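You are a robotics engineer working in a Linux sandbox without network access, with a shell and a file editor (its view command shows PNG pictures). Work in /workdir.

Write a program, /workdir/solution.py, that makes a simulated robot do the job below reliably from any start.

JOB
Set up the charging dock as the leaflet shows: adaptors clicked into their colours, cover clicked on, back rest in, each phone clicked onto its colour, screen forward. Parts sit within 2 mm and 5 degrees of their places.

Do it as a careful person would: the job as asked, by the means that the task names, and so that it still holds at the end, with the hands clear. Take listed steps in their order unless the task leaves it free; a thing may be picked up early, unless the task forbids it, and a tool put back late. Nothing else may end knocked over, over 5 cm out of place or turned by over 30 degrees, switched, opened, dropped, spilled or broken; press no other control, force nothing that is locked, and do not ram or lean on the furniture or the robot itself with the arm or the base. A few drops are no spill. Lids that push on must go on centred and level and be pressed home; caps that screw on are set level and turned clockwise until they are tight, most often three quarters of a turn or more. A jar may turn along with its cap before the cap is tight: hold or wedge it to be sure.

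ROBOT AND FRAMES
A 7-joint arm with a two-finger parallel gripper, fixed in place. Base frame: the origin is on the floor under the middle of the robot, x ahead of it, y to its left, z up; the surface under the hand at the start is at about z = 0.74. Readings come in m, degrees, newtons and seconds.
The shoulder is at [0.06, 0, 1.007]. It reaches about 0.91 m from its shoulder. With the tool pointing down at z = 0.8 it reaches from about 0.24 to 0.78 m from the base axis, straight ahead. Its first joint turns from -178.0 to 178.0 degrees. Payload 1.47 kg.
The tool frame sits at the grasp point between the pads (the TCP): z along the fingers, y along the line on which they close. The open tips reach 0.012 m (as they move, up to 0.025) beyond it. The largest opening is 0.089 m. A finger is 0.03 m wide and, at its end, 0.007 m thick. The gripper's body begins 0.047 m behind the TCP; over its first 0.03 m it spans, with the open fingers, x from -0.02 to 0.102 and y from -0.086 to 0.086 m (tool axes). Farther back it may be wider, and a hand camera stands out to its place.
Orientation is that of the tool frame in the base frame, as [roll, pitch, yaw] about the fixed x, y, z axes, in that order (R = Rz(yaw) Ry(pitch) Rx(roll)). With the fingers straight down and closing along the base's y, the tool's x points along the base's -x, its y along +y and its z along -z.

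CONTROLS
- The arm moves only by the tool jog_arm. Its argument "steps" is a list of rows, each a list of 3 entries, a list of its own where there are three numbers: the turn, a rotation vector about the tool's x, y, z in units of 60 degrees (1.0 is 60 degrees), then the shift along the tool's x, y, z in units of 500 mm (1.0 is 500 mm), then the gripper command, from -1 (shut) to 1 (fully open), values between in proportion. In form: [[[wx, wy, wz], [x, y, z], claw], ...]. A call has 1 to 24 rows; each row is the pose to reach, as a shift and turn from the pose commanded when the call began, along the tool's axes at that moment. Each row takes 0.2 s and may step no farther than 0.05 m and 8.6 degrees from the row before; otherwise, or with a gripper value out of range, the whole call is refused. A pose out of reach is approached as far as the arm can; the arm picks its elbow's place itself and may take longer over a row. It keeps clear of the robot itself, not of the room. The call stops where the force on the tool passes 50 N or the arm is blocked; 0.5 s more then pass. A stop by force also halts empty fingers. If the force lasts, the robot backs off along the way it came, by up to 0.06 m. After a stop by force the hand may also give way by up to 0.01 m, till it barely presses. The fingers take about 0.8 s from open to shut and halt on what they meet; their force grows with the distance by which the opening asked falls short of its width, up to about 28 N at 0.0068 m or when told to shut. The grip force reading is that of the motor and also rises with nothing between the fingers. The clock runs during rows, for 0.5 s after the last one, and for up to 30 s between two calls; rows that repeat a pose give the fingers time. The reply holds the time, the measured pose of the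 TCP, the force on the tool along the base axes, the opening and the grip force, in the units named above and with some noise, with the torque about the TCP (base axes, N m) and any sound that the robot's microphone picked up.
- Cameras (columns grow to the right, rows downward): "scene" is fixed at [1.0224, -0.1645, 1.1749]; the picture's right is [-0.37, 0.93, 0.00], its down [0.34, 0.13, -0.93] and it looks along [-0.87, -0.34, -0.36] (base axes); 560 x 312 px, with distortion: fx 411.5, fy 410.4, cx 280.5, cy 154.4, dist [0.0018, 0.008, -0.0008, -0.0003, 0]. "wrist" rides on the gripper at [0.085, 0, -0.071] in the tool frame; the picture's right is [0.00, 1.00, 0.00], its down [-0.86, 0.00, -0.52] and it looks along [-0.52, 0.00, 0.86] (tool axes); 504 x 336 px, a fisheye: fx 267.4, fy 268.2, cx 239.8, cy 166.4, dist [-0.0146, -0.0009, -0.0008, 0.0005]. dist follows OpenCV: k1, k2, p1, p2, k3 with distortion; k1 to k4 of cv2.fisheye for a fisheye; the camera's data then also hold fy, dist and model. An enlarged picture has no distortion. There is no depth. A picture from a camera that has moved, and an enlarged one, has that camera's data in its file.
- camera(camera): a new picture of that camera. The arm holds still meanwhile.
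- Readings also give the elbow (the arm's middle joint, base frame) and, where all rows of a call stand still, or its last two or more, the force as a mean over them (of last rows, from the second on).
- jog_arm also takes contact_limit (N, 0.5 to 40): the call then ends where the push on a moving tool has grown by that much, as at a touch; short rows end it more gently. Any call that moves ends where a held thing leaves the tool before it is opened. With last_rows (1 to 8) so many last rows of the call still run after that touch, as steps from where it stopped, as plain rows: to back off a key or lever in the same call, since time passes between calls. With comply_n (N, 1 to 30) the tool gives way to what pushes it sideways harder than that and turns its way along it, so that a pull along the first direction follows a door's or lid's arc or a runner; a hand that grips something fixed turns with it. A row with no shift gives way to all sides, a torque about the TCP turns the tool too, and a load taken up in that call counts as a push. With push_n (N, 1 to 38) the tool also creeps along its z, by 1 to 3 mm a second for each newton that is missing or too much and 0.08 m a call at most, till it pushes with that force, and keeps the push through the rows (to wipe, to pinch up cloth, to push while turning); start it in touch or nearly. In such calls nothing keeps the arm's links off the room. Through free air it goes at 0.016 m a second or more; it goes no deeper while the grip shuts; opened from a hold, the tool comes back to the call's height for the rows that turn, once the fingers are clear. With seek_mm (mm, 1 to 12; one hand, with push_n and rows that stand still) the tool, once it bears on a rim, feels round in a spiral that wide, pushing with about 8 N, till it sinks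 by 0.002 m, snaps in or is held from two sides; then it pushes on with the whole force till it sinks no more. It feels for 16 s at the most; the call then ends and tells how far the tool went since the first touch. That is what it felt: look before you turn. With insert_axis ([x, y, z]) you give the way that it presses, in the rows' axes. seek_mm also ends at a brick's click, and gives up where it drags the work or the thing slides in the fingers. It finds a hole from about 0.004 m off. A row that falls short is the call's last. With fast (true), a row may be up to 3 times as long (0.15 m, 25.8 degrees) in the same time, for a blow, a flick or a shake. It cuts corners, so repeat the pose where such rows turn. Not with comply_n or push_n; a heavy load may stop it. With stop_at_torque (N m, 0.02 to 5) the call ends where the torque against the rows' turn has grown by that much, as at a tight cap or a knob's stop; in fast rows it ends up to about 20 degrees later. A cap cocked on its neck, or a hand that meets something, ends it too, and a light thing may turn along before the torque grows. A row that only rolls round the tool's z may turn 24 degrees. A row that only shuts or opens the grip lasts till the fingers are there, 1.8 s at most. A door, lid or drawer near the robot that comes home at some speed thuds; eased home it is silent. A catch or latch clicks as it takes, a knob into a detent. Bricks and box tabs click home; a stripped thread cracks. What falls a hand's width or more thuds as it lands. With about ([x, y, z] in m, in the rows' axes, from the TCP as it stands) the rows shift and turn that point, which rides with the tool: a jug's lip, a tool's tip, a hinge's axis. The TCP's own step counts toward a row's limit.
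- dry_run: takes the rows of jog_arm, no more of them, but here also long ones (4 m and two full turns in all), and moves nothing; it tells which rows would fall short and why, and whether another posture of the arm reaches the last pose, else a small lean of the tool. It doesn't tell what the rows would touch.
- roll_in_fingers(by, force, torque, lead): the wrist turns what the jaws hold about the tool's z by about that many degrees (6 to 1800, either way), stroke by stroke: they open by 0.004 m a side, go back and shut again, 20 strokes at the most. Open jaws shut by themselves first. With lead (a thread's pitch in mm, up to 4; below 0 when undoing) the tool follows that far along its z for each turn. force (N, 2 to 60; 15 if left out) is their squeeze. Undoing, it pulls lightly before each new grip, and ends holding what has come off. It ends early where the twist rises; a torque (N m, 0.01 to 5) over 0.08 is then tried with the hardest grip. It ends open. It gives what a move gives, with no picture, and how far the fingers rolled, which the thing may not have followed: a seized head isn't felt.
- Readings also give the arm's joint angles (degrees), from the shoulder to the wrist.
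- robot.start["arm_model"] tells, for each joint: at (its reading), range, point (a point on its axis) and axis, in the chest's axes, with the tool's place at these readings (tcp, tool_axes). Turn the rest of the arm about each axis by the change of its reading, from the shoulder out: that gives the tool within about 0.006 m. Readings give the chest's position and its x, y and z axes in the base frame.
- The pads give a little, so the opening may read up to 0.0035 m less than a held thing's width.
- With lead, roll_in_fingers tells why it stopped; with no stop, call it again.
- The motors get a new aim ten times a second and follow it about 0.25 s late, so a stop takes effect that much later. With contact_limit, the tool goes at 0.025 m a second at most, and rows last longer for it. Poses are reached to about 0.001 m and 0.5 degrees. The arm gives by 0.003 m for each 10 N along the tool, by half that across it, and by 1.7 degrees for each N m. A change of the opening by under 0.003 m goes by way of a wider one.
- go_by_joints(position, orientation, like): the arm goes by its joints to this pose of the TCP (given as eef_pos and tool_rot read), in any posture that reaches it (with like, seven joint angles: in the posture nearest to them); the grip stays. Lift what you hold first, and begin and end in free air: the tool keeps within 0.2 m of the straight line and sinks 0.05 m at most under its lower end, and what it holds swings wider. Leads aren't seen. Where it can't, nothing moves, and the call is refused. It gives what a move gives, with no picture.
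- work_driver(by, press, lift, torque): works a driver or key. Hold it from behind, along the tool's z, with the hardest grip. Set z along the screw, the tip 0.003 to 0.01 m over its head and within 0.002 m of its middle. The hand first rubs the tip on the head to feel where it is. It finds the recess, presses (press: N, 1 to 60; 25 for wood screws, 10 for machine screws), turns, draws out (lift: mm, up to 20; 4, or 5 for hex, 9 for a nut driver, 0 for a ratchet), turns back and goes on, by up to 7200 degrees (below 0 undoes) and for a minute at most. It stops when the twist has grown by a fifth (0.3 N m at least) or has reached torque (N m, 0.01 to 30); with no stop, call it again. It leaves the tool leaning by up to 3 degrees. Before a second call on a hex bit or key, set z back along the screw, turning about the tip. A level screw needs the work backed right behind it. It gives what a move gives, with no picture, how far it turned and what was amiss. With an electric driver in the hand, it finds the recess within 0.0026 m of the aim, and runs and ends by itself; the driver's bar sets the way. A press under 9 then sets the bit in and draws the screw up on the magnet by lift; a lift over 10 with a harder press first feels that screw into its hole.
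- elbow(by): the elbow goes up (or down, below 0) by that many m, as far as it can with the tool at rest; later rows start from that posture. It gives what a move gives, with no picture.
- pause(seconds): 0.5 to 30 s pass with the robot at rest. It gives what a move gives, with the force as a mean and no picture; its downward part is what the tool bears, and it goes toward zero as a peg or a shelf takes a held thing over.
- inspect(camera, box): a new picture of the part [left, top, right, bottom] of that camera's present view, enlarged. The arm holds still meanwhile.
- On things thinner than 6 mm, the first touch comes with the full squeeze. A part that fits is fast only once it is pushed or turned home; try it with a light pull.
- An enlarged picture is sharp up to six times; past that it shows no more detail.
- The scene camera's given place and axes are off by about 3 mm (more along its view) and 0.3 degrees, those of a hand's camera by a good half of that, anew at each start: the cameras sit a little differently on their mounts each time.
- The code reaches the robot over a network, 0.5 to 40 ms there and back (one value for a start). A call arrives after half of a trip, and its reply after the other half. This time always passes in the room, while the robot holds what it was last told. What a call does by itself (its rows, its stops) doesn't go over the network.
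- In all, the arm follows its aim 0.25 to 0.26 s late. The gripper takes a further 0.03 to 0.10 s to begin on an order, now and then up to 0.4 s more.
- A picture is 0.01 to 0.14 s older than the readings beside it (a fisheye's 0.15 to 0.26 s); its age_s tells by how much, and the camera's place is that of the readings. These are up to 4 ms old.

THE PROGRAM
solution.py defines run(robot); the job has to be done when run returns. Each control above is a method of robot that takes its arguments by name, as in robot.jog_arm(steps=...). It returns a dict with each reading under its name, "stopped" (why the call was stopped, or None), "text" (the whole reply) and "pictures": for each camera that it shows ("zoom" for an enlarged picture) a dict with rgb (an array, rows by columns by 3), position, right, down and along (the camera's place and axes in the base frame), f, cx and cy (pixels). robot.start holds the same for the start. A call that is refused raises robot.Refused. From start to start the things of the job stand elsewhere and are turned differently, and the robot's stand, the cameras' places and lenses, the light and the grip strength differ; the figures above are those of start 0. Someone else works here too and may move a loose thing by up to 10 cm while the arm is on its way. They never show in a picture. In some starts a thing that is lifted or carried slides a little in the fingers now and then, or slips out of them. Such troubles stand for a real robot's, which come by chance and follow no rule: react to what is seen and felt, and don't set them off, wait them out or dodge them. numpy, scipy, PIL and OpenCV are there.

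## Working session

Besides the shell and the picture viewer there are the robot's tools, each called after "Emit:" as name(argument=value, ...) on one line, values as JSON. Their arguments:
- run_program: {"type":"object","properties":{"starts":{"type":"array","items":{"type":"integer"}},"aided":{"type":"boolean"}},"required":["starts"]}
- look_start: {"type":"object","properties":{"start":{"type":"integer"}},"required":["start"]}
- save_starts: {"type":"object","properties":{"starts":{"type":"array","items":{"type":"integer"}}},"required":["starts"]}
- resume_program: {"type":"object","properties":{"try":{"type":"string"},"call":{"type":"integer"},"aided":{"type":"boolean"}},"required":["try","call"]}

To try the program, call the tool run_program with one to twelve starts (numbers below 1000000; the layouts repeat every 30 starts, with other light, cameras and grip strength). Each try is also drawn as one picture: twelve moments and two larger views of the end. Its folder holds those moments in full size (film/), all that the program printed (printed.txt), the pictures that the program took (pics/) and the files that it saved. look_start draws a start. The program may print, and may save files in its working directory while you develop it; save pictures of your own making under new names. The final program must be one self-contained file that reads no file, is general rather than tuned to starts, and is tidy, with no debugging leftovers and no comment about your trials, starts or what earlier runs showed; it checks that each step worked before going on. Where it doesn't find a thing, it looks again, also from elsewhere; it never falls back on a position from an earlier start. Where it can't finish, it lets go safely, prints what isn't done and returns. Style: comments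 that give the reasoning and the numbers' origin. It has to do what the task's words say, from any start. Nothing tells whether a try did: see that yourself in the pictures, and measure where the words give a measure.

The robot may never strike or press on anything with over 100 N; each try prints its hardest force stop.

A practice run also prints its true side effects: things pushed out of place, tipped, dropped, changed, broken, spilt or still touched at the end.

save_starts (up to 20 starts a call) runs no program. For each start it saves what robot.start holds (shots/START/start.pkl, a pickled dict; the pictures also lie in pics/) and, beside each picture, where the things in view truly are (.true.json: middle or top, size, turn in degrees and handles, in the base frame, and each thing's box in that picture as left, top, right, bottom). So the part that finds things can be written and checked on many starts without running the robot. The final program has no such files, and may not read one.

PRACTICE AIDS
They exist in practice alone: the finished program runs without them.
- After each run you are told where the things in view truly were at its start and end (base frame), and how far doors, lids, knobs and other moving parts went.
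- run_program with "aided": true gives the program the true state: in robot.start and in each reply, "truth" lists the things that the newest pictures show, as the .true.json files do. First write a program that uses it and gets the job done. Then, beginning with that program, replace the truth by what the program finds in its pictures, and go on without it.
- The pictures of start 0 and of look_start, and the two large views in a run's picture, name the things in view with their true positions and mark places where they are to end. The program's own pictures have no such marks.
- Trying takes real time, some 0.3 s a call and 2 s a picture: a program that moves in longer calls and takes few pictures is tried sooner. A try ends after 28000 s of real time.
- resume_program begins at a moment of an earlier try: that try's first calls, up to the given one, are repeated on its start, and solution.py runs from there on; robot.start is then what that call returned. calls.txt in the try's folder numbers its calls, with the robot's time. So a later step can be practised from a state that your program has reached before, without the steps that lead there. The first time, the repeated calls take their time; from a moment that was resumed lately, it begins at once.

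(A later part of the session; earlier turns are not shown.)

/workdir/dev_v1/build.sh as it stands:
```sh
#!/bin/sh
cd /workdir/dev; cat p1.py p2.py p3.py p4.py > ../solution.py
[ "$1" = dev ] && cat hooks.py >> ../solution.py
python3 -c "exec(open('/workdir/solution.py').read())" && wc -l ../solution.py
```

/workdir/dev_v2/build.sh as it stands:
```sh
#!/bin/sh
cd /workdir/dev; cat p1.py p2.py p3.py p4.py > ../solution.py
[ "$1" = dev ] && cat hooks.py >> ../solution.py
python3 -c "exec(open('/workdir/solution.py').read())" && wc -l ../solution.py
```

```bash
cd /workdir && wc -l dev/p*.py && cat dev/build.sh
```

```text
  352 dev/p1.py
  247 dev/p2.py
  186 dev/p3.py
  603 dev/p4.py
   62 dev/plan.py
 1450 total
#!/bin/sh
# build.sh [dev [script.py|-] [RUNsSTART:call]]
cd /workdir/dev; cat p1.py p2.py p3.py p4.py > ../solution.py
[ "$1" = dev ] && cat hooks.py >> ../solution.py
[ -n "$2" -a "$2" != - ] && cat $2 >> ../solution.py
[ -n "$3" ] && python3 - "$3" >> ../solution.py <<'P'
import sys,base64
exec(open('/workdir/dev/off.py').read())
r,n=sys.argv[1].split(':'); S=dict(log(r)['snap'][int(n)],n=int(n)); print('_STATE=%r'%base64.b64encode(pickle.dumps(S)))
P
python3 -c "exec(open('/workdir/solution.py').read())" && wc -l ../solution.py
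```

```bash
cd /workdir && cat dev/p1.py dev/p2.py
```

```text
"""Sets up the charging dock: adaptors, cover, back rest, phones, in the leaflet's order.

The dock's printed marks calibrate the hand camera. Each part is then found in pictures, gripped
across its thickness, measured again between the fingers, and lowered onto the freshly measured
dock under a force guard. A click and a last look tell that it is home.

Lengths are in mm, angles in degrees, forces in N; poses are 4 x 4 matrices. The dock's frame
lies in the middle of its top: x from the red to the blue socket, y to the back, z up. A part's
frame lies in the middle of its body, with the same axes once it is fitted.
"""
import itertools
import re
from dataclasses import dataclass, replace

import cv2
import numpy as np
from numpy.linalg import inv, norm
from scipy.ndimage import gaussian_filter1d, map_coordinates
from scipy.optimize import least_squares
from scipy.spatial.transform import Rotation


class Setback(Exception):
    """A step did not work; it may work when it is begun afresh."""


# ---------------------------------------------------------------------------- geometry

def shift(x=0.0, y=0.0, z=0.0):
    pose = np.eye(4)
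    pose[:3, 3] = x, y, z
    return pose


def turn(x=0.0, y=0.0, z=0.0):
    pose = np.eye(4)
    pose[:3, :3] = Rotation.from_rotvec([x, y, z], degrees=True).as_matrix()
    return pose


def moved(pose, by):
    """The pose after a shift by[:3] and a turn by[3:] in its own axes."""
    return pose @ shift(*by[:3]) @ turn(*by[3:])


def offset(pose, other):
    """The shift and turn, in the axes of pose, that lead to the other pose."""
    step = inv(pose) @ other
    return np.r_[step[:3, 3], Rotation.from_matrix(step[:3, :3]).as_rotvec(degrees=True)]


def placed(pose, points):
    return np.asarray(points, float) @ pose[:3, :3].T + pose[:3, 3]


def heading(vector):
    return np.degrees(np.arctan2(vector[1], vector[0]))


def tilt(pose):
    return np.degrees(np.arccos(np.clip(pose[2, 2], -1, 1)))


def wrapped(angle):
    return (angle + 180) % 360 - 180


def box(pose, low, high):
    """A box from corner to corner in the frame of pose, as (its middle's pose, half sizes)."""
    low, high = np.array(low, float), np.array(high, float)
    return pose @ shift(*(low + high) / 2), (high - low) / 2


def gaps(poses, halves, other):
    """How far each of these boxes stays from the other one, by separating axes."""
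    rel = inv(other[0]) @ poses
    own = rel[:, :3, :3].transpose(0, 2, 1)
    fixed = np.broadcast_to(np.eye(3), own.shape)
    crossed = np.cross(own[:, :, None], fixed[:, None]).reshape(-1, 9, 3)
    axes = np.concatenate([own, fixed, crossed], axis=1)
    length = norm(axes, axis=2)
    apart = (np.abs(np.einsum("nak,nk->na", axes, rel[:, :3, 3])) - np.abs(axes) @ other[1]
             - np.einsum("nak,nk->na", np.abs(axes @ rel[:, :3, :3]), halves))
    return np.where(length > 0.05, apart / np.maximum(length, 0.05), -np.inf).max(axis=1)


# ---------------------------------------------------------------------------- the hand's shape

FINGER_HALF_WIDTH = 15.0
FULL_OPENING = 89.0


def tip_reach(opening):
    """How far the tips stand beyond the TCP; the fingers swing on an arc (measured by touch)."""
    return float(np.interp(opening, [20, 40, 60, 89], [25.3, 23.9, 21.2, 12.4]))


def hand_boxes(opening):
    """Fingers, knuckles, body and camera in the tool frame, after the data sheet, pictures and
    touch."""
    tool, tip, pad = np.eye(4), tip_reach(opening), opening / 2
    boxes = [box(tool, (-20, -55, -77), (26, 55, -47)),
             box(tool, (-58, -58, -175), (40, 58, -70)),
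             box(tool, (20, -18, -130), (108, 18, -47))]
    for side in (tool, turn(z=180)):
        boxes += [box(side, (-15, pad, tip - 7), (15, pad + 7.5, tip)),
                  box(side, (-15, pad, tip - 42), (15, pad + 14, tip - 7)),
                  box(side, (-19, pad + 2, tip - 62), (19, pad + 24, tip - 34)),
                  box(side, (-19, pad + 8, -77), (19, max(pad + 42, 62), tip - 50))]
    return boxes


# ---------------------------------------------------------------------------- pictures

class View:
    """A picture and its camera. A hand camera's view also knows the tool that carried it."""

    def __init__(self, picture, tool=None, mount=None, opening=0.0):
        self.rgb = np.asarray(picture["rgb"], np.float32)[..., :3]
        self.size = np.array(self.rgb.shape[1::-1])
        self.focal = np.array([picture["f"], picture.get("fy", picture["f"])], float)
        self.centre = np.array([picture["cx"], picture["cy"]], float)
        self.fisheye = picture.get("model") == "fisheye"
        self.dist = np.array(picture.get("dist", np.zeros(5)), float)
        self.tool, self.mount, self.opening = tool, mount, opening
        self.given = shift(*np.multiply(picture["position"], 1000))
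        axes = np.column_stack([picture["right"], picture["down"], picture["along"]])
        self.given[:3, :3] = Rotation.from_matrix(axes).as_matrix()

    @property
    def pose(self):
        return self.given if self.tool is None else self.tool @ self.mount

    def per_mm(self, pose):
        return self.focal[0] / norm(pose[:3, 3] - self.pose[:3, 3])

    def project(self, points):
        x, y, z = placed(inv(self.pose), points).T
        if self.fisheye:
            off_axis = np.hypot(x, y) + 1e-9
            angle = np.arctan2(off_axis, z)
            scale = angle * np.polyval([*self.dist[::-1], 1], angle ** 2) / off_axis
        else:
            z = np.maximum(z, 1.0)
            squared = np.minimum((x * x + y * y) / z ** 2, 2.0)
            scale = (1 + self.dist[0] * squared + self.dist[1] * squared ** 2) / z
        return np.column_stack([x * scale, y * scale]) * self.focal + self.centre

    def on_level(self, pixels, z):
        """Where the rays of these pixels meet the level z."""
        flat = ((np.atleast_2d(pixels) - self.centre) / self.focal)[None]
        undistort = cv2.fisheye.undistortPoints if self.fisheye else cv2.undistortPoints
        flat = undistort(flat, np.eye(3), self.dist).reshape(-1, 2)
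        rays = np.column_stack([flat, np.ones(len(flat))]) @ self.pose[:3, :3].T
        eye = self.pose[:3, 3]
        return eye + rays * ((z - eye[2]) / np.minimum(rays[:, 2], -1e-3))[:, None]

    def sees(self, points, blockers=()):
        """Which points lie in the picture, with neither the hand nor a blocker in the way."""
        pixels = self.project(points)
        seen = np.all((pixels > 3) & (pixels < self.size - 4), axis=1)
        if self.tool is not None:
            hand = hand_boxes(self.opening + 0.8)
            blockers = [*blockers, *((self.tool @ at, half) for at, half in hand[:1] + hand[3:])]
        for at, half in blockers:
            eye = placed(inv(at), self.pose[:3, 3])
            ray = placed(inv(at), points) - eye + 1e-9
            ends = np.sort([(-half - eye) / ray, (half - eye) / ray], axis=0)
            enters, leaves = ends[0].max(axis=1), ends[1].min(axis=1)
            seen &= ~((enters < leaves) & (enters < 1) & (leaves > 0))
        return seen

    def sample(self, pixels):
        rows_cols = [pixels[..., 1], pixels[..., 0]]
        return np.stack([map_coordinates(self.rgb[..., k], rows_cols, order=1, mode="nearest")
                         for k in range(3)], axis=-1)


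def strength(rgb, look):
    """How much colours have a look, scaled so that the things with it reach about 1 and the
    wood, the grey board and white stay near 0. Ratios, so that the exposure hardly matters."""
    r, g, b = rgb[..., 0], rgb[..., 1], rgb[..., 2]
    total = r + g + b + 40
    if look == "red":
        return (r - g - np.abs(g - b)) / total / 0.34
    if look == "green":
        return (g - np.maximum(r, b)) / total / 0.17
    if look == "blue":
        return (b - np.maximum(r, g)) / total / 0.21
    if look == "yellow":
        return (g - b - np.abs(r - g) / 2) / total / 0.2
    if look == "white":
        return np.log(rgb.min(axis=-1) + 15) / 0.6
    return -np.log(total) / 0.6


def blobs(view, look, level=0.45, least=4, known=()):
    """The convex outlines of the regions whose strength of that look passes the level, without
    the known things, each given by points round it."""
    mask = (strength(cv2.GaussianBlur(view.rgb, (0, 0), 0.6), look) > level).astype(np.uint8)
    for points in known:
        hull = cv2.convexHull(np.round(view.project(points)).astype(np.int32))
        cv2.fillConvexPoly(mask, hull, 0)
        cv2.polylines(mask, [hull], True, 0, 3)
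    mask = cv2.morphologyEx(mask, cv2.MORPH_CLOSE, np.ones((3, 3), np.uint8))
    count, labels, stats, _ = cv2.connectedComponentsWithStats(mask)
    return [cv2.convexHull(np.argwhere(labels == k)[:, ::-1].astype(np.float32))[:, 0]
            for k in range(1, count) if stats[k, cv2.CC_STAT_AREA] >= least]


def middle(outline):
    return (outline.min(axis=0) + outline.max(axis=0)) / 2


# ---------------------------------------------------------------------------- models of edges

class Mark:
    """A flat rectangle on a part: a printed field or the rim of a hole. look is that of its
    inside (None: any change); it counts only in searches of at most `within` mm, as it could
    be mistaken for a neighbouring edge in wider ones."""

    def __init__(self, centre, half, corner, look, sides="+x -x +y -y", within=np.inf):
        self.centre, self.look, self.within = np.array(centre, float), look, within
        points, tangents = [], []
        for side in sides.split():
            across = "xy".index(side[1])
            along, sign = np.eye(3)[1 - across], 1 if side[0] == "+" else -1
            span = half[1 - across] - corner
            for t in np.linspace(-span, span, int(np.clip(span, 5, 50))):
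                points.append(self.centre + sign * half[across] * np.eye(3)[across] + t * along)
                tangents.append(along)
        self.points, self.tangents = np.array(points), np.array(tangents)

    def outline(self, view, pose):
        facing = placed(inv(pose), view.pose[:3, 3])[2] > self.centre[2]
        return (self.points, self.tangents) if facing else (np.empty((0, 3)), np.empty((0, 3)))


class Solid:
    """A box with the edges along `axis` rounded and the others bevelled, seen by its outline."""

    def __init__(self, centre, half, axis, corner, bevel, look, within=np.inf):
        self.centre, self.look, self.within = np.array(centre, float), look, within
        angles = np.radians(np.repeat([0, 90, 180, 270], 5) + np.tile(np.linspace(0, 90, 5), 4))
        quadrant = np.repeat([[1, 1], [-1, 1], [-1, -1], [1, -1]], 5, axis=0)
        core = quadrant * (np.delete(half, axis) - corner)
        ring = np.column_stack([np.cos(angles), np.sin(angles)])
        self.points = self.centre + np.vstack([
            np.insert(core + (corner - inset) * ring, axis,
                      sign * (half[axis] - bevel + inset), axis=1)
            for sign in (-1, 1) for inset in (0, bevel)])

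    def outline(self, view, pose):
        eye = placed(inv(view.pose) @ pose, self.points)
        flat = (eye[:, :2] / np.maximum(eye[:, 2:], 1) * view.focal).astype(np.float32)
        hull = cv2.convexHull(flat, returnPoints=False)[:, 0]
        hull = np.append(hull, hull[0])
        run = np.r_[0, np.cumsum(norm(np.diff(flat[hull], axis=0), axis=1) + 1e-6)]
        at = np.linspace(0, run[-1], int(np.clip(run[-1] / 2, 24, 600)), endpoint=False)
        side = np.searchsorted(run, at, side="right") - 1
        first, second = self.points[hull[side]], self.points[hull[side + 1]]
        share = ((at - run[side]) / np.diff(run)[side])[:, None]
        return first + share * (second - first), (second - first) / norm(second - first, axis=1)[:, None]


def find_edges(view, shapes, pose, reach, blockers=()):
    """Searches across the model's visible outlines, up to reach mm each way, for the true edges.
    Gives the model's points, the pixels found for them (nan if none) and the search directions."""
    found = [(np.empty((0, 3)), np.empty((0, 2)), np.empty((0, 2)))]
    for shape in shapes:
        if reach > shape.within:
            continue
        points, tangents = shape.outline(view, pose)
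        seen = view.sees(placed(pose, points), blockers)
        if not seen.any():
            continue
        points, tangents = points[seen], tangents[seen]
        world = placed(pose, points)
        pixels = view.project(world)
        along = view.project(placed(pose, points + 0.05 * tangents)) - pixels
        along /= norm(along, axis=1)[:, None] + 1e-12
        out = along[:, ::-1] * [1, -1]
        inside = view.project(placed(pose, [shape.centre]))
        out *= np.sign(np.sum(out * (pixels - inside), axis=1))[:, None]

        span = max(2.0, reach * view.focal[0] / np.median(norm(world - view.pose[:3, 3], axis=1)))
        steps = np.arange(-round(2 * span) - 8, round(2 * span) + 9) / 2
        line = pixels[:, None] + steps[None, :, None] * out[:, None]
        colours = np.mean([view.sample(line + k * along[:, None]) for k in (-1, 0, 1)], axis=0)
        slope = gaussian_filter1d(colours, 1.8, axis=1, order=1)
        if shape.look is None:
            drop = norm(slope, axis=2) / (gaussian_filter1d(colours.mean(axis=2), 4, axis=1) + 30)
        else:
            drop = -gaussian_filter1d(strength(colours, shape.look), 2.2, axis=1, order=1)
        nearness = (np.abs(steps) <= span) / (1 + 0.7 * (steps / span) ** 2)
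        best = np.argmax(drop * nearness, axis=1)
        rows = np.arange(len(best))

        # The look tells which edge it is; the plain colour change places it without bias.
        change = colours[rows, np.maximum(best - 5, 0)] - colours[rows, np.minimum(best + 5, len(steps) - 1)]
        steep = -np.einsum("nsk,nk->ns", slope, change)
        close = np.abs(np.arange(len(steps)) - best[:, None]) <= 3
        peak = np.clip(np.argmax(np.where(close, steep, -np.inf), axis=1), 1, len(steps) - 2)
        before, top, after = (steep[rows, peak + k] for k in (-1, 0, 1))
        between = np.clip((before - after) / (2 * (before - 2 * top + after) - 1e-9), -1, 1)
        edge = pixels + out * (steps[peak] + between / 2)[:, None]
        edge[drop[rows, best] < 0.02] = np.nan
        found.append((points, edge, out))
    return [np.vstack(column) for column in zip(*found)]


def misses(view, pose, edges):
    """How many pixels the model's points lie from the edges found for them."""
    points, pixels, out = edges
    return np.sum((view.project(placed(pose, points)) - pixels) * out, axis=1)


def robust_solve(errors, start, spread, scale, noise):
    """Least squares with Cauchy weights on errors(x) (pixels, each uncertain by noise; nan is
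    left out), with x held to 0 +- spread."""
    x, spread = np.array(start, float), np.array(spread, float)
    for _ in range(5):
        now = errors(x)
        use = np.isfinite(now)
        slopes = np.column_stack([(errors(x + 0.01 * e) - now)[use] / 0.01 for e in np.eye(len(x))])
        weighted = slopes.T / (1 + (now[use] / scale) ** 2) / noise ** 2
        x -= np.linalg.solve(weighted @ slopes + np.diag(spread ** -2),
                             weighted @ now[use] + x * spread ** -2)
    return x


def fit(views, shapes, guess, spread, reaches, blockers=()):
    """The pose near the guess (within about spread, per axis) that lays the shapes on the
    pictures' edges, and the share of their visible outline that then lies on an edge."""
    x = np.zeros(6)
    for reach in reaches:
        edges = [find_edges(v, shapes, moved(guess, x), reach, blockers) for v in views]

        def errors(by):
            return np.concatenate([misses(v, moved(guess, by), e) for v, e in zip(views, edges)])

        per_mm = np.mean([view.per_mm(guess) for view in views])
        # An edge's points err together, so the whole outline counts as four measurements.
        noise = np.hypot(0.3, 0.08 * per_mm) * np.sqrt(len(errors(x)) / 4 + 1)
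        x = robust_solve(errors, x, spread, max(0.6, reach * per_mm / 4), noise)
    # Several views agree with each other only as well as the camera's place is known.
    hits = np.abs(errors(x)) < max(1.0, (0.25 if len(views) == 1 else 0.6) * per_mm)
    # A long part's sides also match when it lies further along, so its cross edges count apart.
    out = np.vstack([found[2] for found in edges])
    sides = np.abs(out @ np.linalg.eigh(out.T @ out)[1][:, 1]) > 0.7
    share = min(hits[sides].sum() / max(sides.sum(), 20), hits[~sides].sum() / max((~sides).sum(), 3))
    return moved(guess, x), share


# ---------------------------------------------------------------------------- the kit
# Sizes are those of the kit itself, measured in calibrated close-ups to about 0.1 mm.

TABLE_Z = 740.0                    # given; it only guides the first search
BOARD_THICKNESS = 8.0
BOARD = ((-317, -142, -40), (317, 124, -24))           # two of its corners, from the dock
DOCK_HALF = (125.0, 45.0)
DOCK_HEIGHT = 24.0
SOCKETS = {"red": -78.0, "green": 0.0, "blue": 78.0}
LABEL_Y = -33.3
DOCK_LABELS = [Mark((x, LABEL_Y, 0), (25, 7.25), 3.5, colour) for colour, x in SOCKETS.items()]
DOCK_PATCHES = [Mark((x, 0, 0), (14, 9.95), 3.5, colour) for colour, x in SOCKETS.items()]
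LEAFLET = shift(0, 150, -DOCK_HEIGHT) @ turn(x=-30)    # it leans back no nearer than this plane

# The cover's yellow stripe, its slot and its three windows.
STRIPE_Y, STRIPE_HALF = -16.3, 112.7
STRIPE = Mark((0, STRIPE_Y, 7), (STRIPE_HALF, 1.0), 0.5, "yellow")
COVER_SHAPES = [STRIPE,
                Mark((0, 10.4, 7), (110.3, 2.3), 0.8, "dark", "+y", within=1.5),
                Mark((0, 10.4, 7), (110.3, 2.3), 0.8, "dark", "+x -x", within=3),
                *(Mark((x, 2.2, 7), (9.4, 4.45), 1.0, None, "+x -x -y", within=3)
                  for x in SOCKETS.values())]


@dataclass(eq=False)
class Part:
    """One loose part of the kit. Heights on it count from the middle of its body."""

    kind: str
    colour: str
    half: tuple                    # half sizes of its body
    shapes: list                   # the edges by which it is measured
    seat: np.ndarray               # its pose on the dock
    entry: float                   # how deep it sinks into the seat
    push: float                    # about twice the push that takes it home
    stage: tuple                   # where it waits, from the seat, for the last look at the dock
    tips: float                    # the height of the finger tips on it
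    lift: float                    # how far it must be free to rise, off its holder and its seat
    stored: float                  # its height over the dock's top while it is unused
    holder: tuple = None           # two corners of the rack or stand that it waits in
    sunk: float = 0.0              # how much of its body that holder hides
    below: float = 0.0             # how far a plug stands out under its body
    above: float = 0.0             # and over it
    telltales: tuple = ()          # further edges, which tell which way round it lies
    grips: tuple = (0,)            # where along it the fingers may take it
    play: tuple = (5, 5, 0.3, 0.3, 0.3, 5)     # how uncertain its pose is; most stand level
    latches: bool = True
    attempts: int = 0              # how often it has been lowered onto its seat
    fitted: bool = False
    grip: object = None            # the grip by which it was fitted
    pose: np.ndarray = None        # where it was last seen; None while it is missing
    last: np.ndarray = None        # the point where it went missing
    home: np.ndarray = None        # where it was first seen, in its holder

    def __post_init__(self):
        self.name, self.half = f"{self.colour} {self.kind}", np.array(self.half, float)

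    def bounds(self, pose, sag=0.0):
        return box(pose, -self.half - [0, 0, self.below + sag], self.half + [0, 0, self.above])

    def corners(self, pose):
        at, half = self.bounds(pose)
        return placed(at, half * list(itertools.product((-1, 1), repeat=3)))


def adaptor(colour):
    return Part("adaptor", colour, (9, 4, 7), [Solid((0, 0, 0), (9, 4, 7), 2, 2.0, 0.7, colour)],
                shift(SOCKETS[colour], 0, 7), entry=12, push=22, stage=(0, 0, 36), tips=-5, lift=55,
                stored=-3, holder=((-18, -32, -21), (18, 32, -7)), below=12, above=6,
                telltales=(Solid((0, 0, -13), (6, 2.2, 6), 2, 0.8, 0.5, None),))


def cover():
    # It waits behind its seat, where it does not hide the dock's labels. It may lie aslant on
    # the board's edge, and so near other things that its middle cannot be gripped.
    return Part("cover", "dark", (120, 20, 7), COVER_SHAPES, shift(0, -2.2, 7), entry=14, push=18,
                stage=(0, 26, 36), tips=-3.5, lift=65, stored=-19, play=(5, 5, 4, 3, 3, 3),
                grips=(0, *range(-90, 91, 15)),
                telltales=(Solid((0, 0, 0), (120, 20, 7), 2, 1.0, 0.6, "dark"),))


def back_rest():
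    # It is taken off its middle, so that the camera sees one end of it in the hand.
    return Part("back rest", "white", (110, 2, 36), [Solid((0, 0, 0), (110, 2, 36), 1, 0.3, 0.2, "white")],
                shift(0, 8.2, 38), entry=12, push=10, stage=(0, 0, 34), tips=-4, lift=65, stored=12,
                holder=((-75, -12, -36), (75, 12, -20)), sunk=16, grips=(-32,), latches=False)


def phone(colour):
    # It waits in front of its seat, as it ends less than 1 mm from the back rest.
    half = (29.6, 5.3, 61)
    return Part("phone", colour, half, [Solid((0, 0, 0), half, 1, 6.5, 0.9, colour)],
                shift(SOCKETS[colour], 0, 75), entry=6, push=16, stage=(0, -12, 22), tips=19, lift=100,
                stored=40, holder=((-37, -12, -64), (37, 12, -42)), sunk=19)


# ---------------------------------------------------------------------------- first guesses

def dock_guess(view, z):
    """The dock's rough pose from its row of coloured labels on white, or None."""
    spots = {colour: [view.on_level(middle(b), z)[0] for b in blobs(view, colour, 0.35)]
             for colour in SOCKETS}
    painted = np.array([(x, LABEL_Y + y, 0) for x in (-20, -7, 7, 20) for y in (-4.5, 4.5)])
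    blank = np.array([(x, y, 0) for x in (-114, -39, 39, 114) for y in (-37, -30, 30)])
    best, best_score = None, 0.35
    for first, second in itertools.combinations(SOCKETS, 2):
        apart = SOCKETS[second] - SOCKETS[first]
        for p, q in itertools.product(spots[first], spots[second]):
            if abs(norm(q - p) / apart - 1) > 0.12:
                continue
            pose = (shift(*(p + q) / 2) @ turn(z=heading(q - p))
                    @ shift(-(SOCKETS[first] + SOCKETS[second]) / 2, -LABEL_Y))
            score = 0.0
            for colour, x in SOCKETS.items():
                inside, outside = placed(pose, painted + [x, 0, 0]), placed(pose, blank)
                paint = [np.clip(strength(view.sample(view.project(points)), colour), 0, 1)
                         * view.sees(points) for points in (inside, outside)]
                score += paint[0].mean() / 3 - paint[1].mean()
            if score > best_score:
                best, best_score = pose, score
    return best


def cover_guesses(view, z):
    """Rough poses of the cover from its yellow stripe, a thin bright line with the dark body
    on one side; the one with the most of the stripe in sight first."""
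    smooth = cv2.GaussianBlur(view.rgb, (0, 0), 0.6)
    yellow = smooth[..., 1] - smooth[..., 2]
    size = 2 * int(2.5 * view.focal[0] / (view.pose[2, 3] - z) + 1.5) + 1
    ridge = cv2.morphologyEx(yellow, cv2.MORPH_TOPHAT, np.ones((size, size), np.uint8))
    mask = (ridge > 0.13 * np.median(smooth[..., 1])) & (strength(smooth, "yellow") > 0.35)
    if not mask.any():
        return []
    labels = cv2.connectedComponents(mask.astype(np.uint8))[1][mask]
    points = view.on_level(np.argwhere(mask)[:, ::-1].astype(float), z)
    guesses = []
    for k in np.nonzero(np.bincount(labels) >= 20)[0]:
        # A finger may cut the stripe in two, so all that lies on a piece's line is joined to it.
        on_line = labels == k
        for _ in range(2):
            centre = points[on_line].mean(axis=0)
            along = np.linalg.svd(points[on_line] - centre, full_matrices=False)[2][0]
            line = shift(*centre) @ turn(z=heading(along))
            x, y, _ = placed(inv(line), points).T
            on_line = (labels == k) | (np.abs(y) < 2.5) & (np.abs(x) < 2 * STRIPE_HALF)
        x, y = x[on_line], y[on_line]
        if not 60 < np.ptp(x) < 260 or y.std() > 2.5 or any(
                norm(offset(pose, line)[1:3] - [STRIPE_Y, 7]) < 3 for _, pose in guesses):
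            continue
        behind = np.array([(t, y - STRIPE_Y, 0) for t in np.quantile(x, np.linspace(0.1, 0.9, 9))
                           for y in (-9, -5, 9.5, 11.5, 16)])
        light = [view.sample(view.project(placed(line, behind * [1, side, 1]))).max(axis=1).mean()
                 for side in (1, -1)]
        if min(light) > 0.9 * max(light):
            continue
        # Of a stripe that is not seen whole, either end may be a true one.
        middles = [x.min() + STRIPE_HALF, x.max() - STRIPE_HALF]
        for at in [np.mean(middles)] if np.ptp(middles) < 16 else middles:
            guesses.append((np.ptp(x), line @ shift(at) @ turn(z=180 * np.argmin(light))
                            @ shift(0, -STRIPE_Y, -7)))
    return [pose for _, pose in sorted(guesses, key=lambda guess: -guess[0])]


def regions(view, colour, known=()):
    """The outlines of all that has a part's plain colour. White has no hue, so it is tried at
    three levels of brightness."""
    if colour != "white":
        return blobs(view, colour, 0.33, 15, known)
    dim, bright = np.percentile(strength(view.rgb, "white"), [40, 97])
    return [outline for share in (0.35, 0.55, 0.75)
            for outline in blobs(view, "white", dim + share * (bright - dim), 100, known)]


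def match(sightings, points, starts, free, tries):
    """Shifts and turns a body, given by its points, along the free axes until it fills the
    outlines of the sightings, which are pairs of a view and an outline. The best few starts are
    tried. Gives the mean miss, as a share of the body's size, and the pose."""
    angles = np.linspace(0, 2 * np.pi, 24, endpoint=False)
    directions = np.array([np.cos(angles), np.sin(angles)])
    size = norm(np.ptp(points, axis=0)) / 2

    def errors(pose):
        return np.concatenate([
            ((view.project(placed(pose, points)) @ directions).max(axis=0) - (outline @ directions).max(axis=0) - 0.3)
            / (size * view.per_mm(pose) + 6) for view, outline in sightings])

    results = [(np.inf, starts[0])]
    for start in sorted(starts, key=lambda pose: norm(errors(pose)))[:tries]:
        if np.abs(errors(start)).mean() < 0.3:
            result = least_squares(lambda x: errors(moved(start, x @ np.eye(6)[free])), np.zeros(len(free)),
                                   loss="soft_l1", f_scale=0.03, max_nfev=25)
            results.append((np.abs(result.fun).mean(), moved(start, result.x @ np.eye(6)[free])))
    return min(results, key=lambda result: result[0])


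def solid_guesses(view, part, z):
    """Rough poses of an upright, plain-coloured part with its middle at the height z, the
    likeliest first."""
    points = part.shapes[0].points.copy()
    points[:, 2] = np.maximum(points[:, 2], part.sunk - part.half[2])
    guesses = []
    for outline in regions(view, part.colour):
        centre = shift(*view.on_level(middle(outline), z)[0])
        starts = [centre @ turn(z=yaw) for yaw in range(0, 180, 12)]
        guesses.append(match([(view, outline)], points, starts, free=[0, 1, 5], tries=1))
    return [pose for error, pose in sorted(guesses, key=lambda guess: guess[0]) if error < 0.1]


def crossing(sightings, z):
    """The point nearest to the rays through the outlines' middles; with one ray, at the level z."""
    left, right = 0.001 * np.diag([0, 0, 1.0]), np.array([0, 0, 0.001 * z])
    for view, outline in sightings:
        eye = view.pose[:3, 3]
        ray = view.on_level(middle(outline), z)[0] - eye
        across = np.eye(3) - np.outer(ray, ray) / (ray @ ray)
        left, right = left + across, right + across @ eye
    return np.linalg.solve(left, right)


def attitude(part, sightings, centre, blockers):
    """The pose of a part that lies anyhow, or None. Its outlines leave open which way round a
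    plain body lies, and how the cover is turned about its stripe; the finer edges decide."""
    views = [view for view, _ in sightings]
    if part.kind == "cover":
        starts = [shift(*centre) @ turn(z=yaw) @ shift(*-STRIPE.centre) for yaw in range(0, 180, 10)]
        rough = match(sightings, STRIPE.points, starts, free=[0, 1, 2, 4, 5], tries=1)[1]
        ways = [shift(*STRIPE.centre) @ turn(z=end) @ turn(x=roll) @ shift(*-STRIPE.centre)
                for end in (0, 180) for roll in range(-90, 91, 15)]
    else:
        starts = [shift(*centre) @ turn(*by) for by in Rotation.random(400, 0).as_rotvec(degrees=True)]
        rough = match(sightings, part.shapes[0].points, starts, free=[0, 1, 2, 3, 4, 5], tries=8)[1]
        ways = [turn(*by) for by in 180 * np.eye(4, 3)]

    def support(pose):
        found = [find_edges(view, [*part.shapes, *part.telltales], pose, 1, blockers) for view in views]
        return sum(np.sum(np.abs(misses(view, pose, edges)) < 0.6 * view.per_mm(pose))
                   for view, edges in zip(views, found))

    pose, share = max((fit(views, part.shapes, rough @ way, [4, 4, 4, 8, 8, 8], (3, 1.5, 0.7), blockers)
                       for way in ways), key=lambda result: support(result[0]))
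    # A part that lies flat to within the error of all this does lie flat.
    up = pose[2, :3]
    if norm(up - np.round(up)) * norm(part.half) < 1.5 and np.abs(up).max() > 0.9:
        pose = pose @ turn(*np.degrees(np.cross(np.round(up), up)))
    return pose if share > 0.45 else None
```

```bash
cd /workdir && cat dev/p3.py
```

```text
# ---------------------------------------------------------------------------- the arm

DOWN = turn(x=180)

# From the arm's model: the links from the shoulder to the elbow and on to the wrist, the angle by
# which the forearm's axis dips under the second link, and the wrist's place from the TCP.
UPPER_LINK, LOWER_LINK, FOREARM_DIP = 297.7, 351.2, 12.75
WRIST_BEHIND, WRIST_ASIDE = 247.0, 76.0


def raised(pose, by):
    return shift(z=by) @ pose


def upward(tool):
    """The steepest way up that keeps the pads in their planes."""
    up = np.array([0, 0, 1]) - tool[2, 1] * tool[:3, 1]
    return up / norm(up)


def backed(tool, by):
    return shift(*by * upward(tool)) @ tool


class Arm:
    """The robot's controls, in mm and poses."""

    def __init__(self, robot):
        self.robot, self.claw, self.sound = robot, 1.0, None
        self.note(robot.start)
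        self.shoulder = np.multiply(robot.start["chest position"], 1000) + [60, 0, 0]
        self.lens = robot.start["pictures"]["wrist"]
        self.mount = inv(self.tool) @ View(self.lens).given

    def call(self, control, **arguments):
        """Uses a control and listens: a latch snaps as it takes, and pops as it lets go."""
        try:
            reply = getattr(self.robot, control)(**arguments)
        except self.robot.Refused as refusal:
            raise Setback(f"the robot refused a move ({refusal})") from None
        for line in re.findall(r"^heard.*", reply["text"], re.MULTILINE):
            self.sound = [self.sound, *re.findall(r"snap|pop", line)][-1]
        return reply

    def note(self, reply):
        self.reply, self.rested = reply, False
        self.tool = shift(*np.multiply(reply["eef_pos"], 1000))
        self.tool[:3, :3] = Rotation.from_euler("xyz", reply["tool_rot"], degrees=True).as_matrix()
        self.opening = 1000 * reply["grip_width"]
        self.force = np.array(reply.get("mean force", reply["wrist_force"]))
        self.joints = np.array(reply["joint angles"])
        self.stopped = bool(reply["stopped"]) or "out of reach" in reply["text"]

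    # Ways are laid out round the shoulder, as radius, bearing, height, roll and two tilts. The
    # roll is about the last joint's angle, so a straight way in it never crosses that joint's stop.

    def polar(self, tool, near=0.0):
        out = (tool[:3, 3] - self.shoulder)[:2]
        yaw = heading([tool[0, 0] - tool[1, 1], tool[1, 0] + tool[0, 1]])
        roll = near + wrapped(heading(out) - yaw - near)
        return np.r_[norm(out), heading(out), tool[2, 3], roll, offset(turn(z=yaw) @ DOWN, tool)[3:5]]

    def here(self):
        return self.polar(self.tool, self.joints[6])

    def tool_at(self, place):
        radius, bearing, z, roll, *tilts = place
        return (shift(*self.shoulder[:2], z) @ turn(z=bearing) @ shift(radius) @ turn(z=-roll)
                @ DOWN @ turn(*tilts))

    def way(self, start, end, step):
        """Tool poses from one polar place to another, at most step mm and 7.5 degrees apart."""
        change = end - start
        length = norm([change[0], np.radians(change[1]) * max(start[0], end[0]), change[2]])
        angle = abs(change[1] - change[3]) + norm(change[4:])
        count = int(max(length / step, angle / min(step, 7.5))) + 1
        return np.array([self.tool_at(place) for place in np.linspace(start, end, count + 1)[1:]])

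    def reaches(self, tools, spare=9):
        """Whether the arm gets to all these poses with its elbow upright. spare is the stretch
        to be left over, in mm; the room left at the other limits grows with it."""
        tools = np.asarray(tools)
        axis = tools[:, :3, 2]
        forearm = behind = tools[:, :3, 3] - WRIST_BEHIND * axis - self.shoulder
        # The wrist lies aside of the tool's axis toward the forearm, which depends on it in turn.
        for _ in range(5):
            aside = np.cross(axis, np.cross(forearm, axis))
            wrist = behind - WRIST_ASIDE * aside / norm(aside, axis=1, keepdims=True)
            stretch, out = norm(wrist, axis=1), norm(wrist[:, :2], axis=1, keepdims=True)
            fold = (LOWER_LINK ** 2 + stretch ** 2 - UPPER_LINK ** 2) / (2 * LOWER_LINK * stretch)
            slope = np.arcsin(wrist[:, 2] / stretch) - np.arccos(np.clip(fold, -1, 1)) - np.radians(FOREARM_DIP)
            forearm = np.column_stack([np.cos(slope)[:, None] * wrist[:, :2] / out, np.sin(slope)])
        under = np.column_stack([np.sin(slope)[:, None] * wrist[:, :2] / out, -np.cos(slope)])
        roll = heading([np.sum(aside * tools[:, :3, k], axis=1) for k in (0, 1)])
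        return bool(stretch.max() < UPPER_LINK + LOWER_LINK - spare
                    and stretch.min() > 180 + 10 * spare                   # clear of the robot's column
                    and np.abs(roll).max() < 175 - 2.5 * spare             # the last joint's stop
                    and np.sum(axis * under, axis=1).min() > spare / 40)   # the wrist stays bent down

    def jog(self, tools, **options):
        steps = np.round([offset(self.tool, tool) for tool in tools], 4)
        rows = [[(step[3:] / 60).tolist(), (step[:3] / 500).tolist(), self.claw] for step in steps]
        self.note(self.call("jog_arm", steps=rows, **options))

    def follow(self, tools, **options):
        """Goes along the poses; tells whether it came through without being stopped."""
        for first in range(0, len(tools), 24):
            self.jog(tools[first:first + 24], **options)
            if self.stopped:
                return False
        return True

    def untwist(self):
        """The arm picks its elbow's place itself and may drift toward its joints' stops. It is
        set upright in steps of 30 degrees, during which the tool strays by a few mm only."""
        before = np.inf
        while 20 < abs(self.joints[2]) < before - 5:
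            before = abs(self.joints[2])
            bearing = heading(placed(self.tool, (0, 0, -WRIST_BEHIND)) - self.shoulder)
            twist = np.array([wrapped(self.joints[0] - bearing), 0, self.joints[2], 0, 0, 0, 0])
            like = self.joints - twist * min(1, 30 / np.abs(twist).max())
            try:
                self.note(self.call("go_by_joints", position=self.reply["eef_pos"],
                                    orientation=self.reply["tool_rot"], like=like.tolist()))
            except Setback:
                return             # there is no room for it here; it is tried again further on

    def roll_to(self, roll):
        """Turns the hand where it is, with the fingers straight down."""
        self.follow(self.way(self.here(), np.r_[self.here()[:3], roll, 0, 0], 36))

    def glide(self, goal, step=15.0, **options):
        """A short move straight to the goal."""
        here = self.here()
        return self.follow(self.way(here, self.polar(goal, here[3]), step), **options)

    def nudge(self, by):
        """A small shift along the base's axes; the two still rows give a mean force."""
        self.jog([shift(*by) @ self.tool] * 3)

    def creep(self, goal, start, point):
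        """Brings a point that rides with the tool exactly to its goal, coming from start (a shift
        off the goal); tells whether nothing was in the way. The arm lands up to 1 mm off, at
        random. So the steps are short, and each corrects less than the one before, which
        averages those errors out."""
        start = np.array(start, float)
        for _ in range(4):
            if not self.glide(shift(*start) @ goal, 8, contact_limit=4):
                return False
            if norm(offset(self.tool, goal)[3:]) < 0.3:
                break
        for left, gain in ((1, 1), (0.75, 0.7), (0.5, 0.4), (0.25, 0.3), (0, 0.5), (0, 0.5), (0, 0.5)):
            error = placed(goal, point) + left * start - placed(self.tool, point)
            if left == 0 and norm(error[:2]) < 0.6:
                break
            self.jog([shift(*gain * error - min(left, 0.25) * start) @ self.tool], contact_limit=4)
            if self.stopped:
                return False
        return True

    def open_to(self, opening):
        self.claw = 2 * opening / FULL_OPENING - 1
        self.jog([self.tool])

    def rest(self):
        """The hand camera's pictures are up to 0.26 s old, and the arm lags as much again."""
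        if not self.rested:
            self.note(self.call("pause", seconds=0.6))
            self.rested = True

    def look(self, points=None):
        """A picture by the hand camera: the whole of it, or enlarged (up to six times, 84
        pixels) on these points."""
        self.rest()
        if points is None:
            picture = self.call("camera", camera="wrist")["pictures"]["wrist"]
        else:
            lens = View(self.lens, self.tool, self.mount)
            pixels = np.clip(lens.project(points), 0, lens.size)
            side = np.clip(1.15 * np.ptp(pixels, axis=0).max() + 16, 84, lens.size.min())
            corner = np.clip(middle(pixels) - side / 2, 0, lens.size - side)
            frame = [int(edge) for edge in (*corner, *(corner + side))]
            picture = self.call("inspect", camera="wrist", box=frame)["pictures"]["zoom"]
        return View(picture, self.tool, self.mount, self.opening)
```

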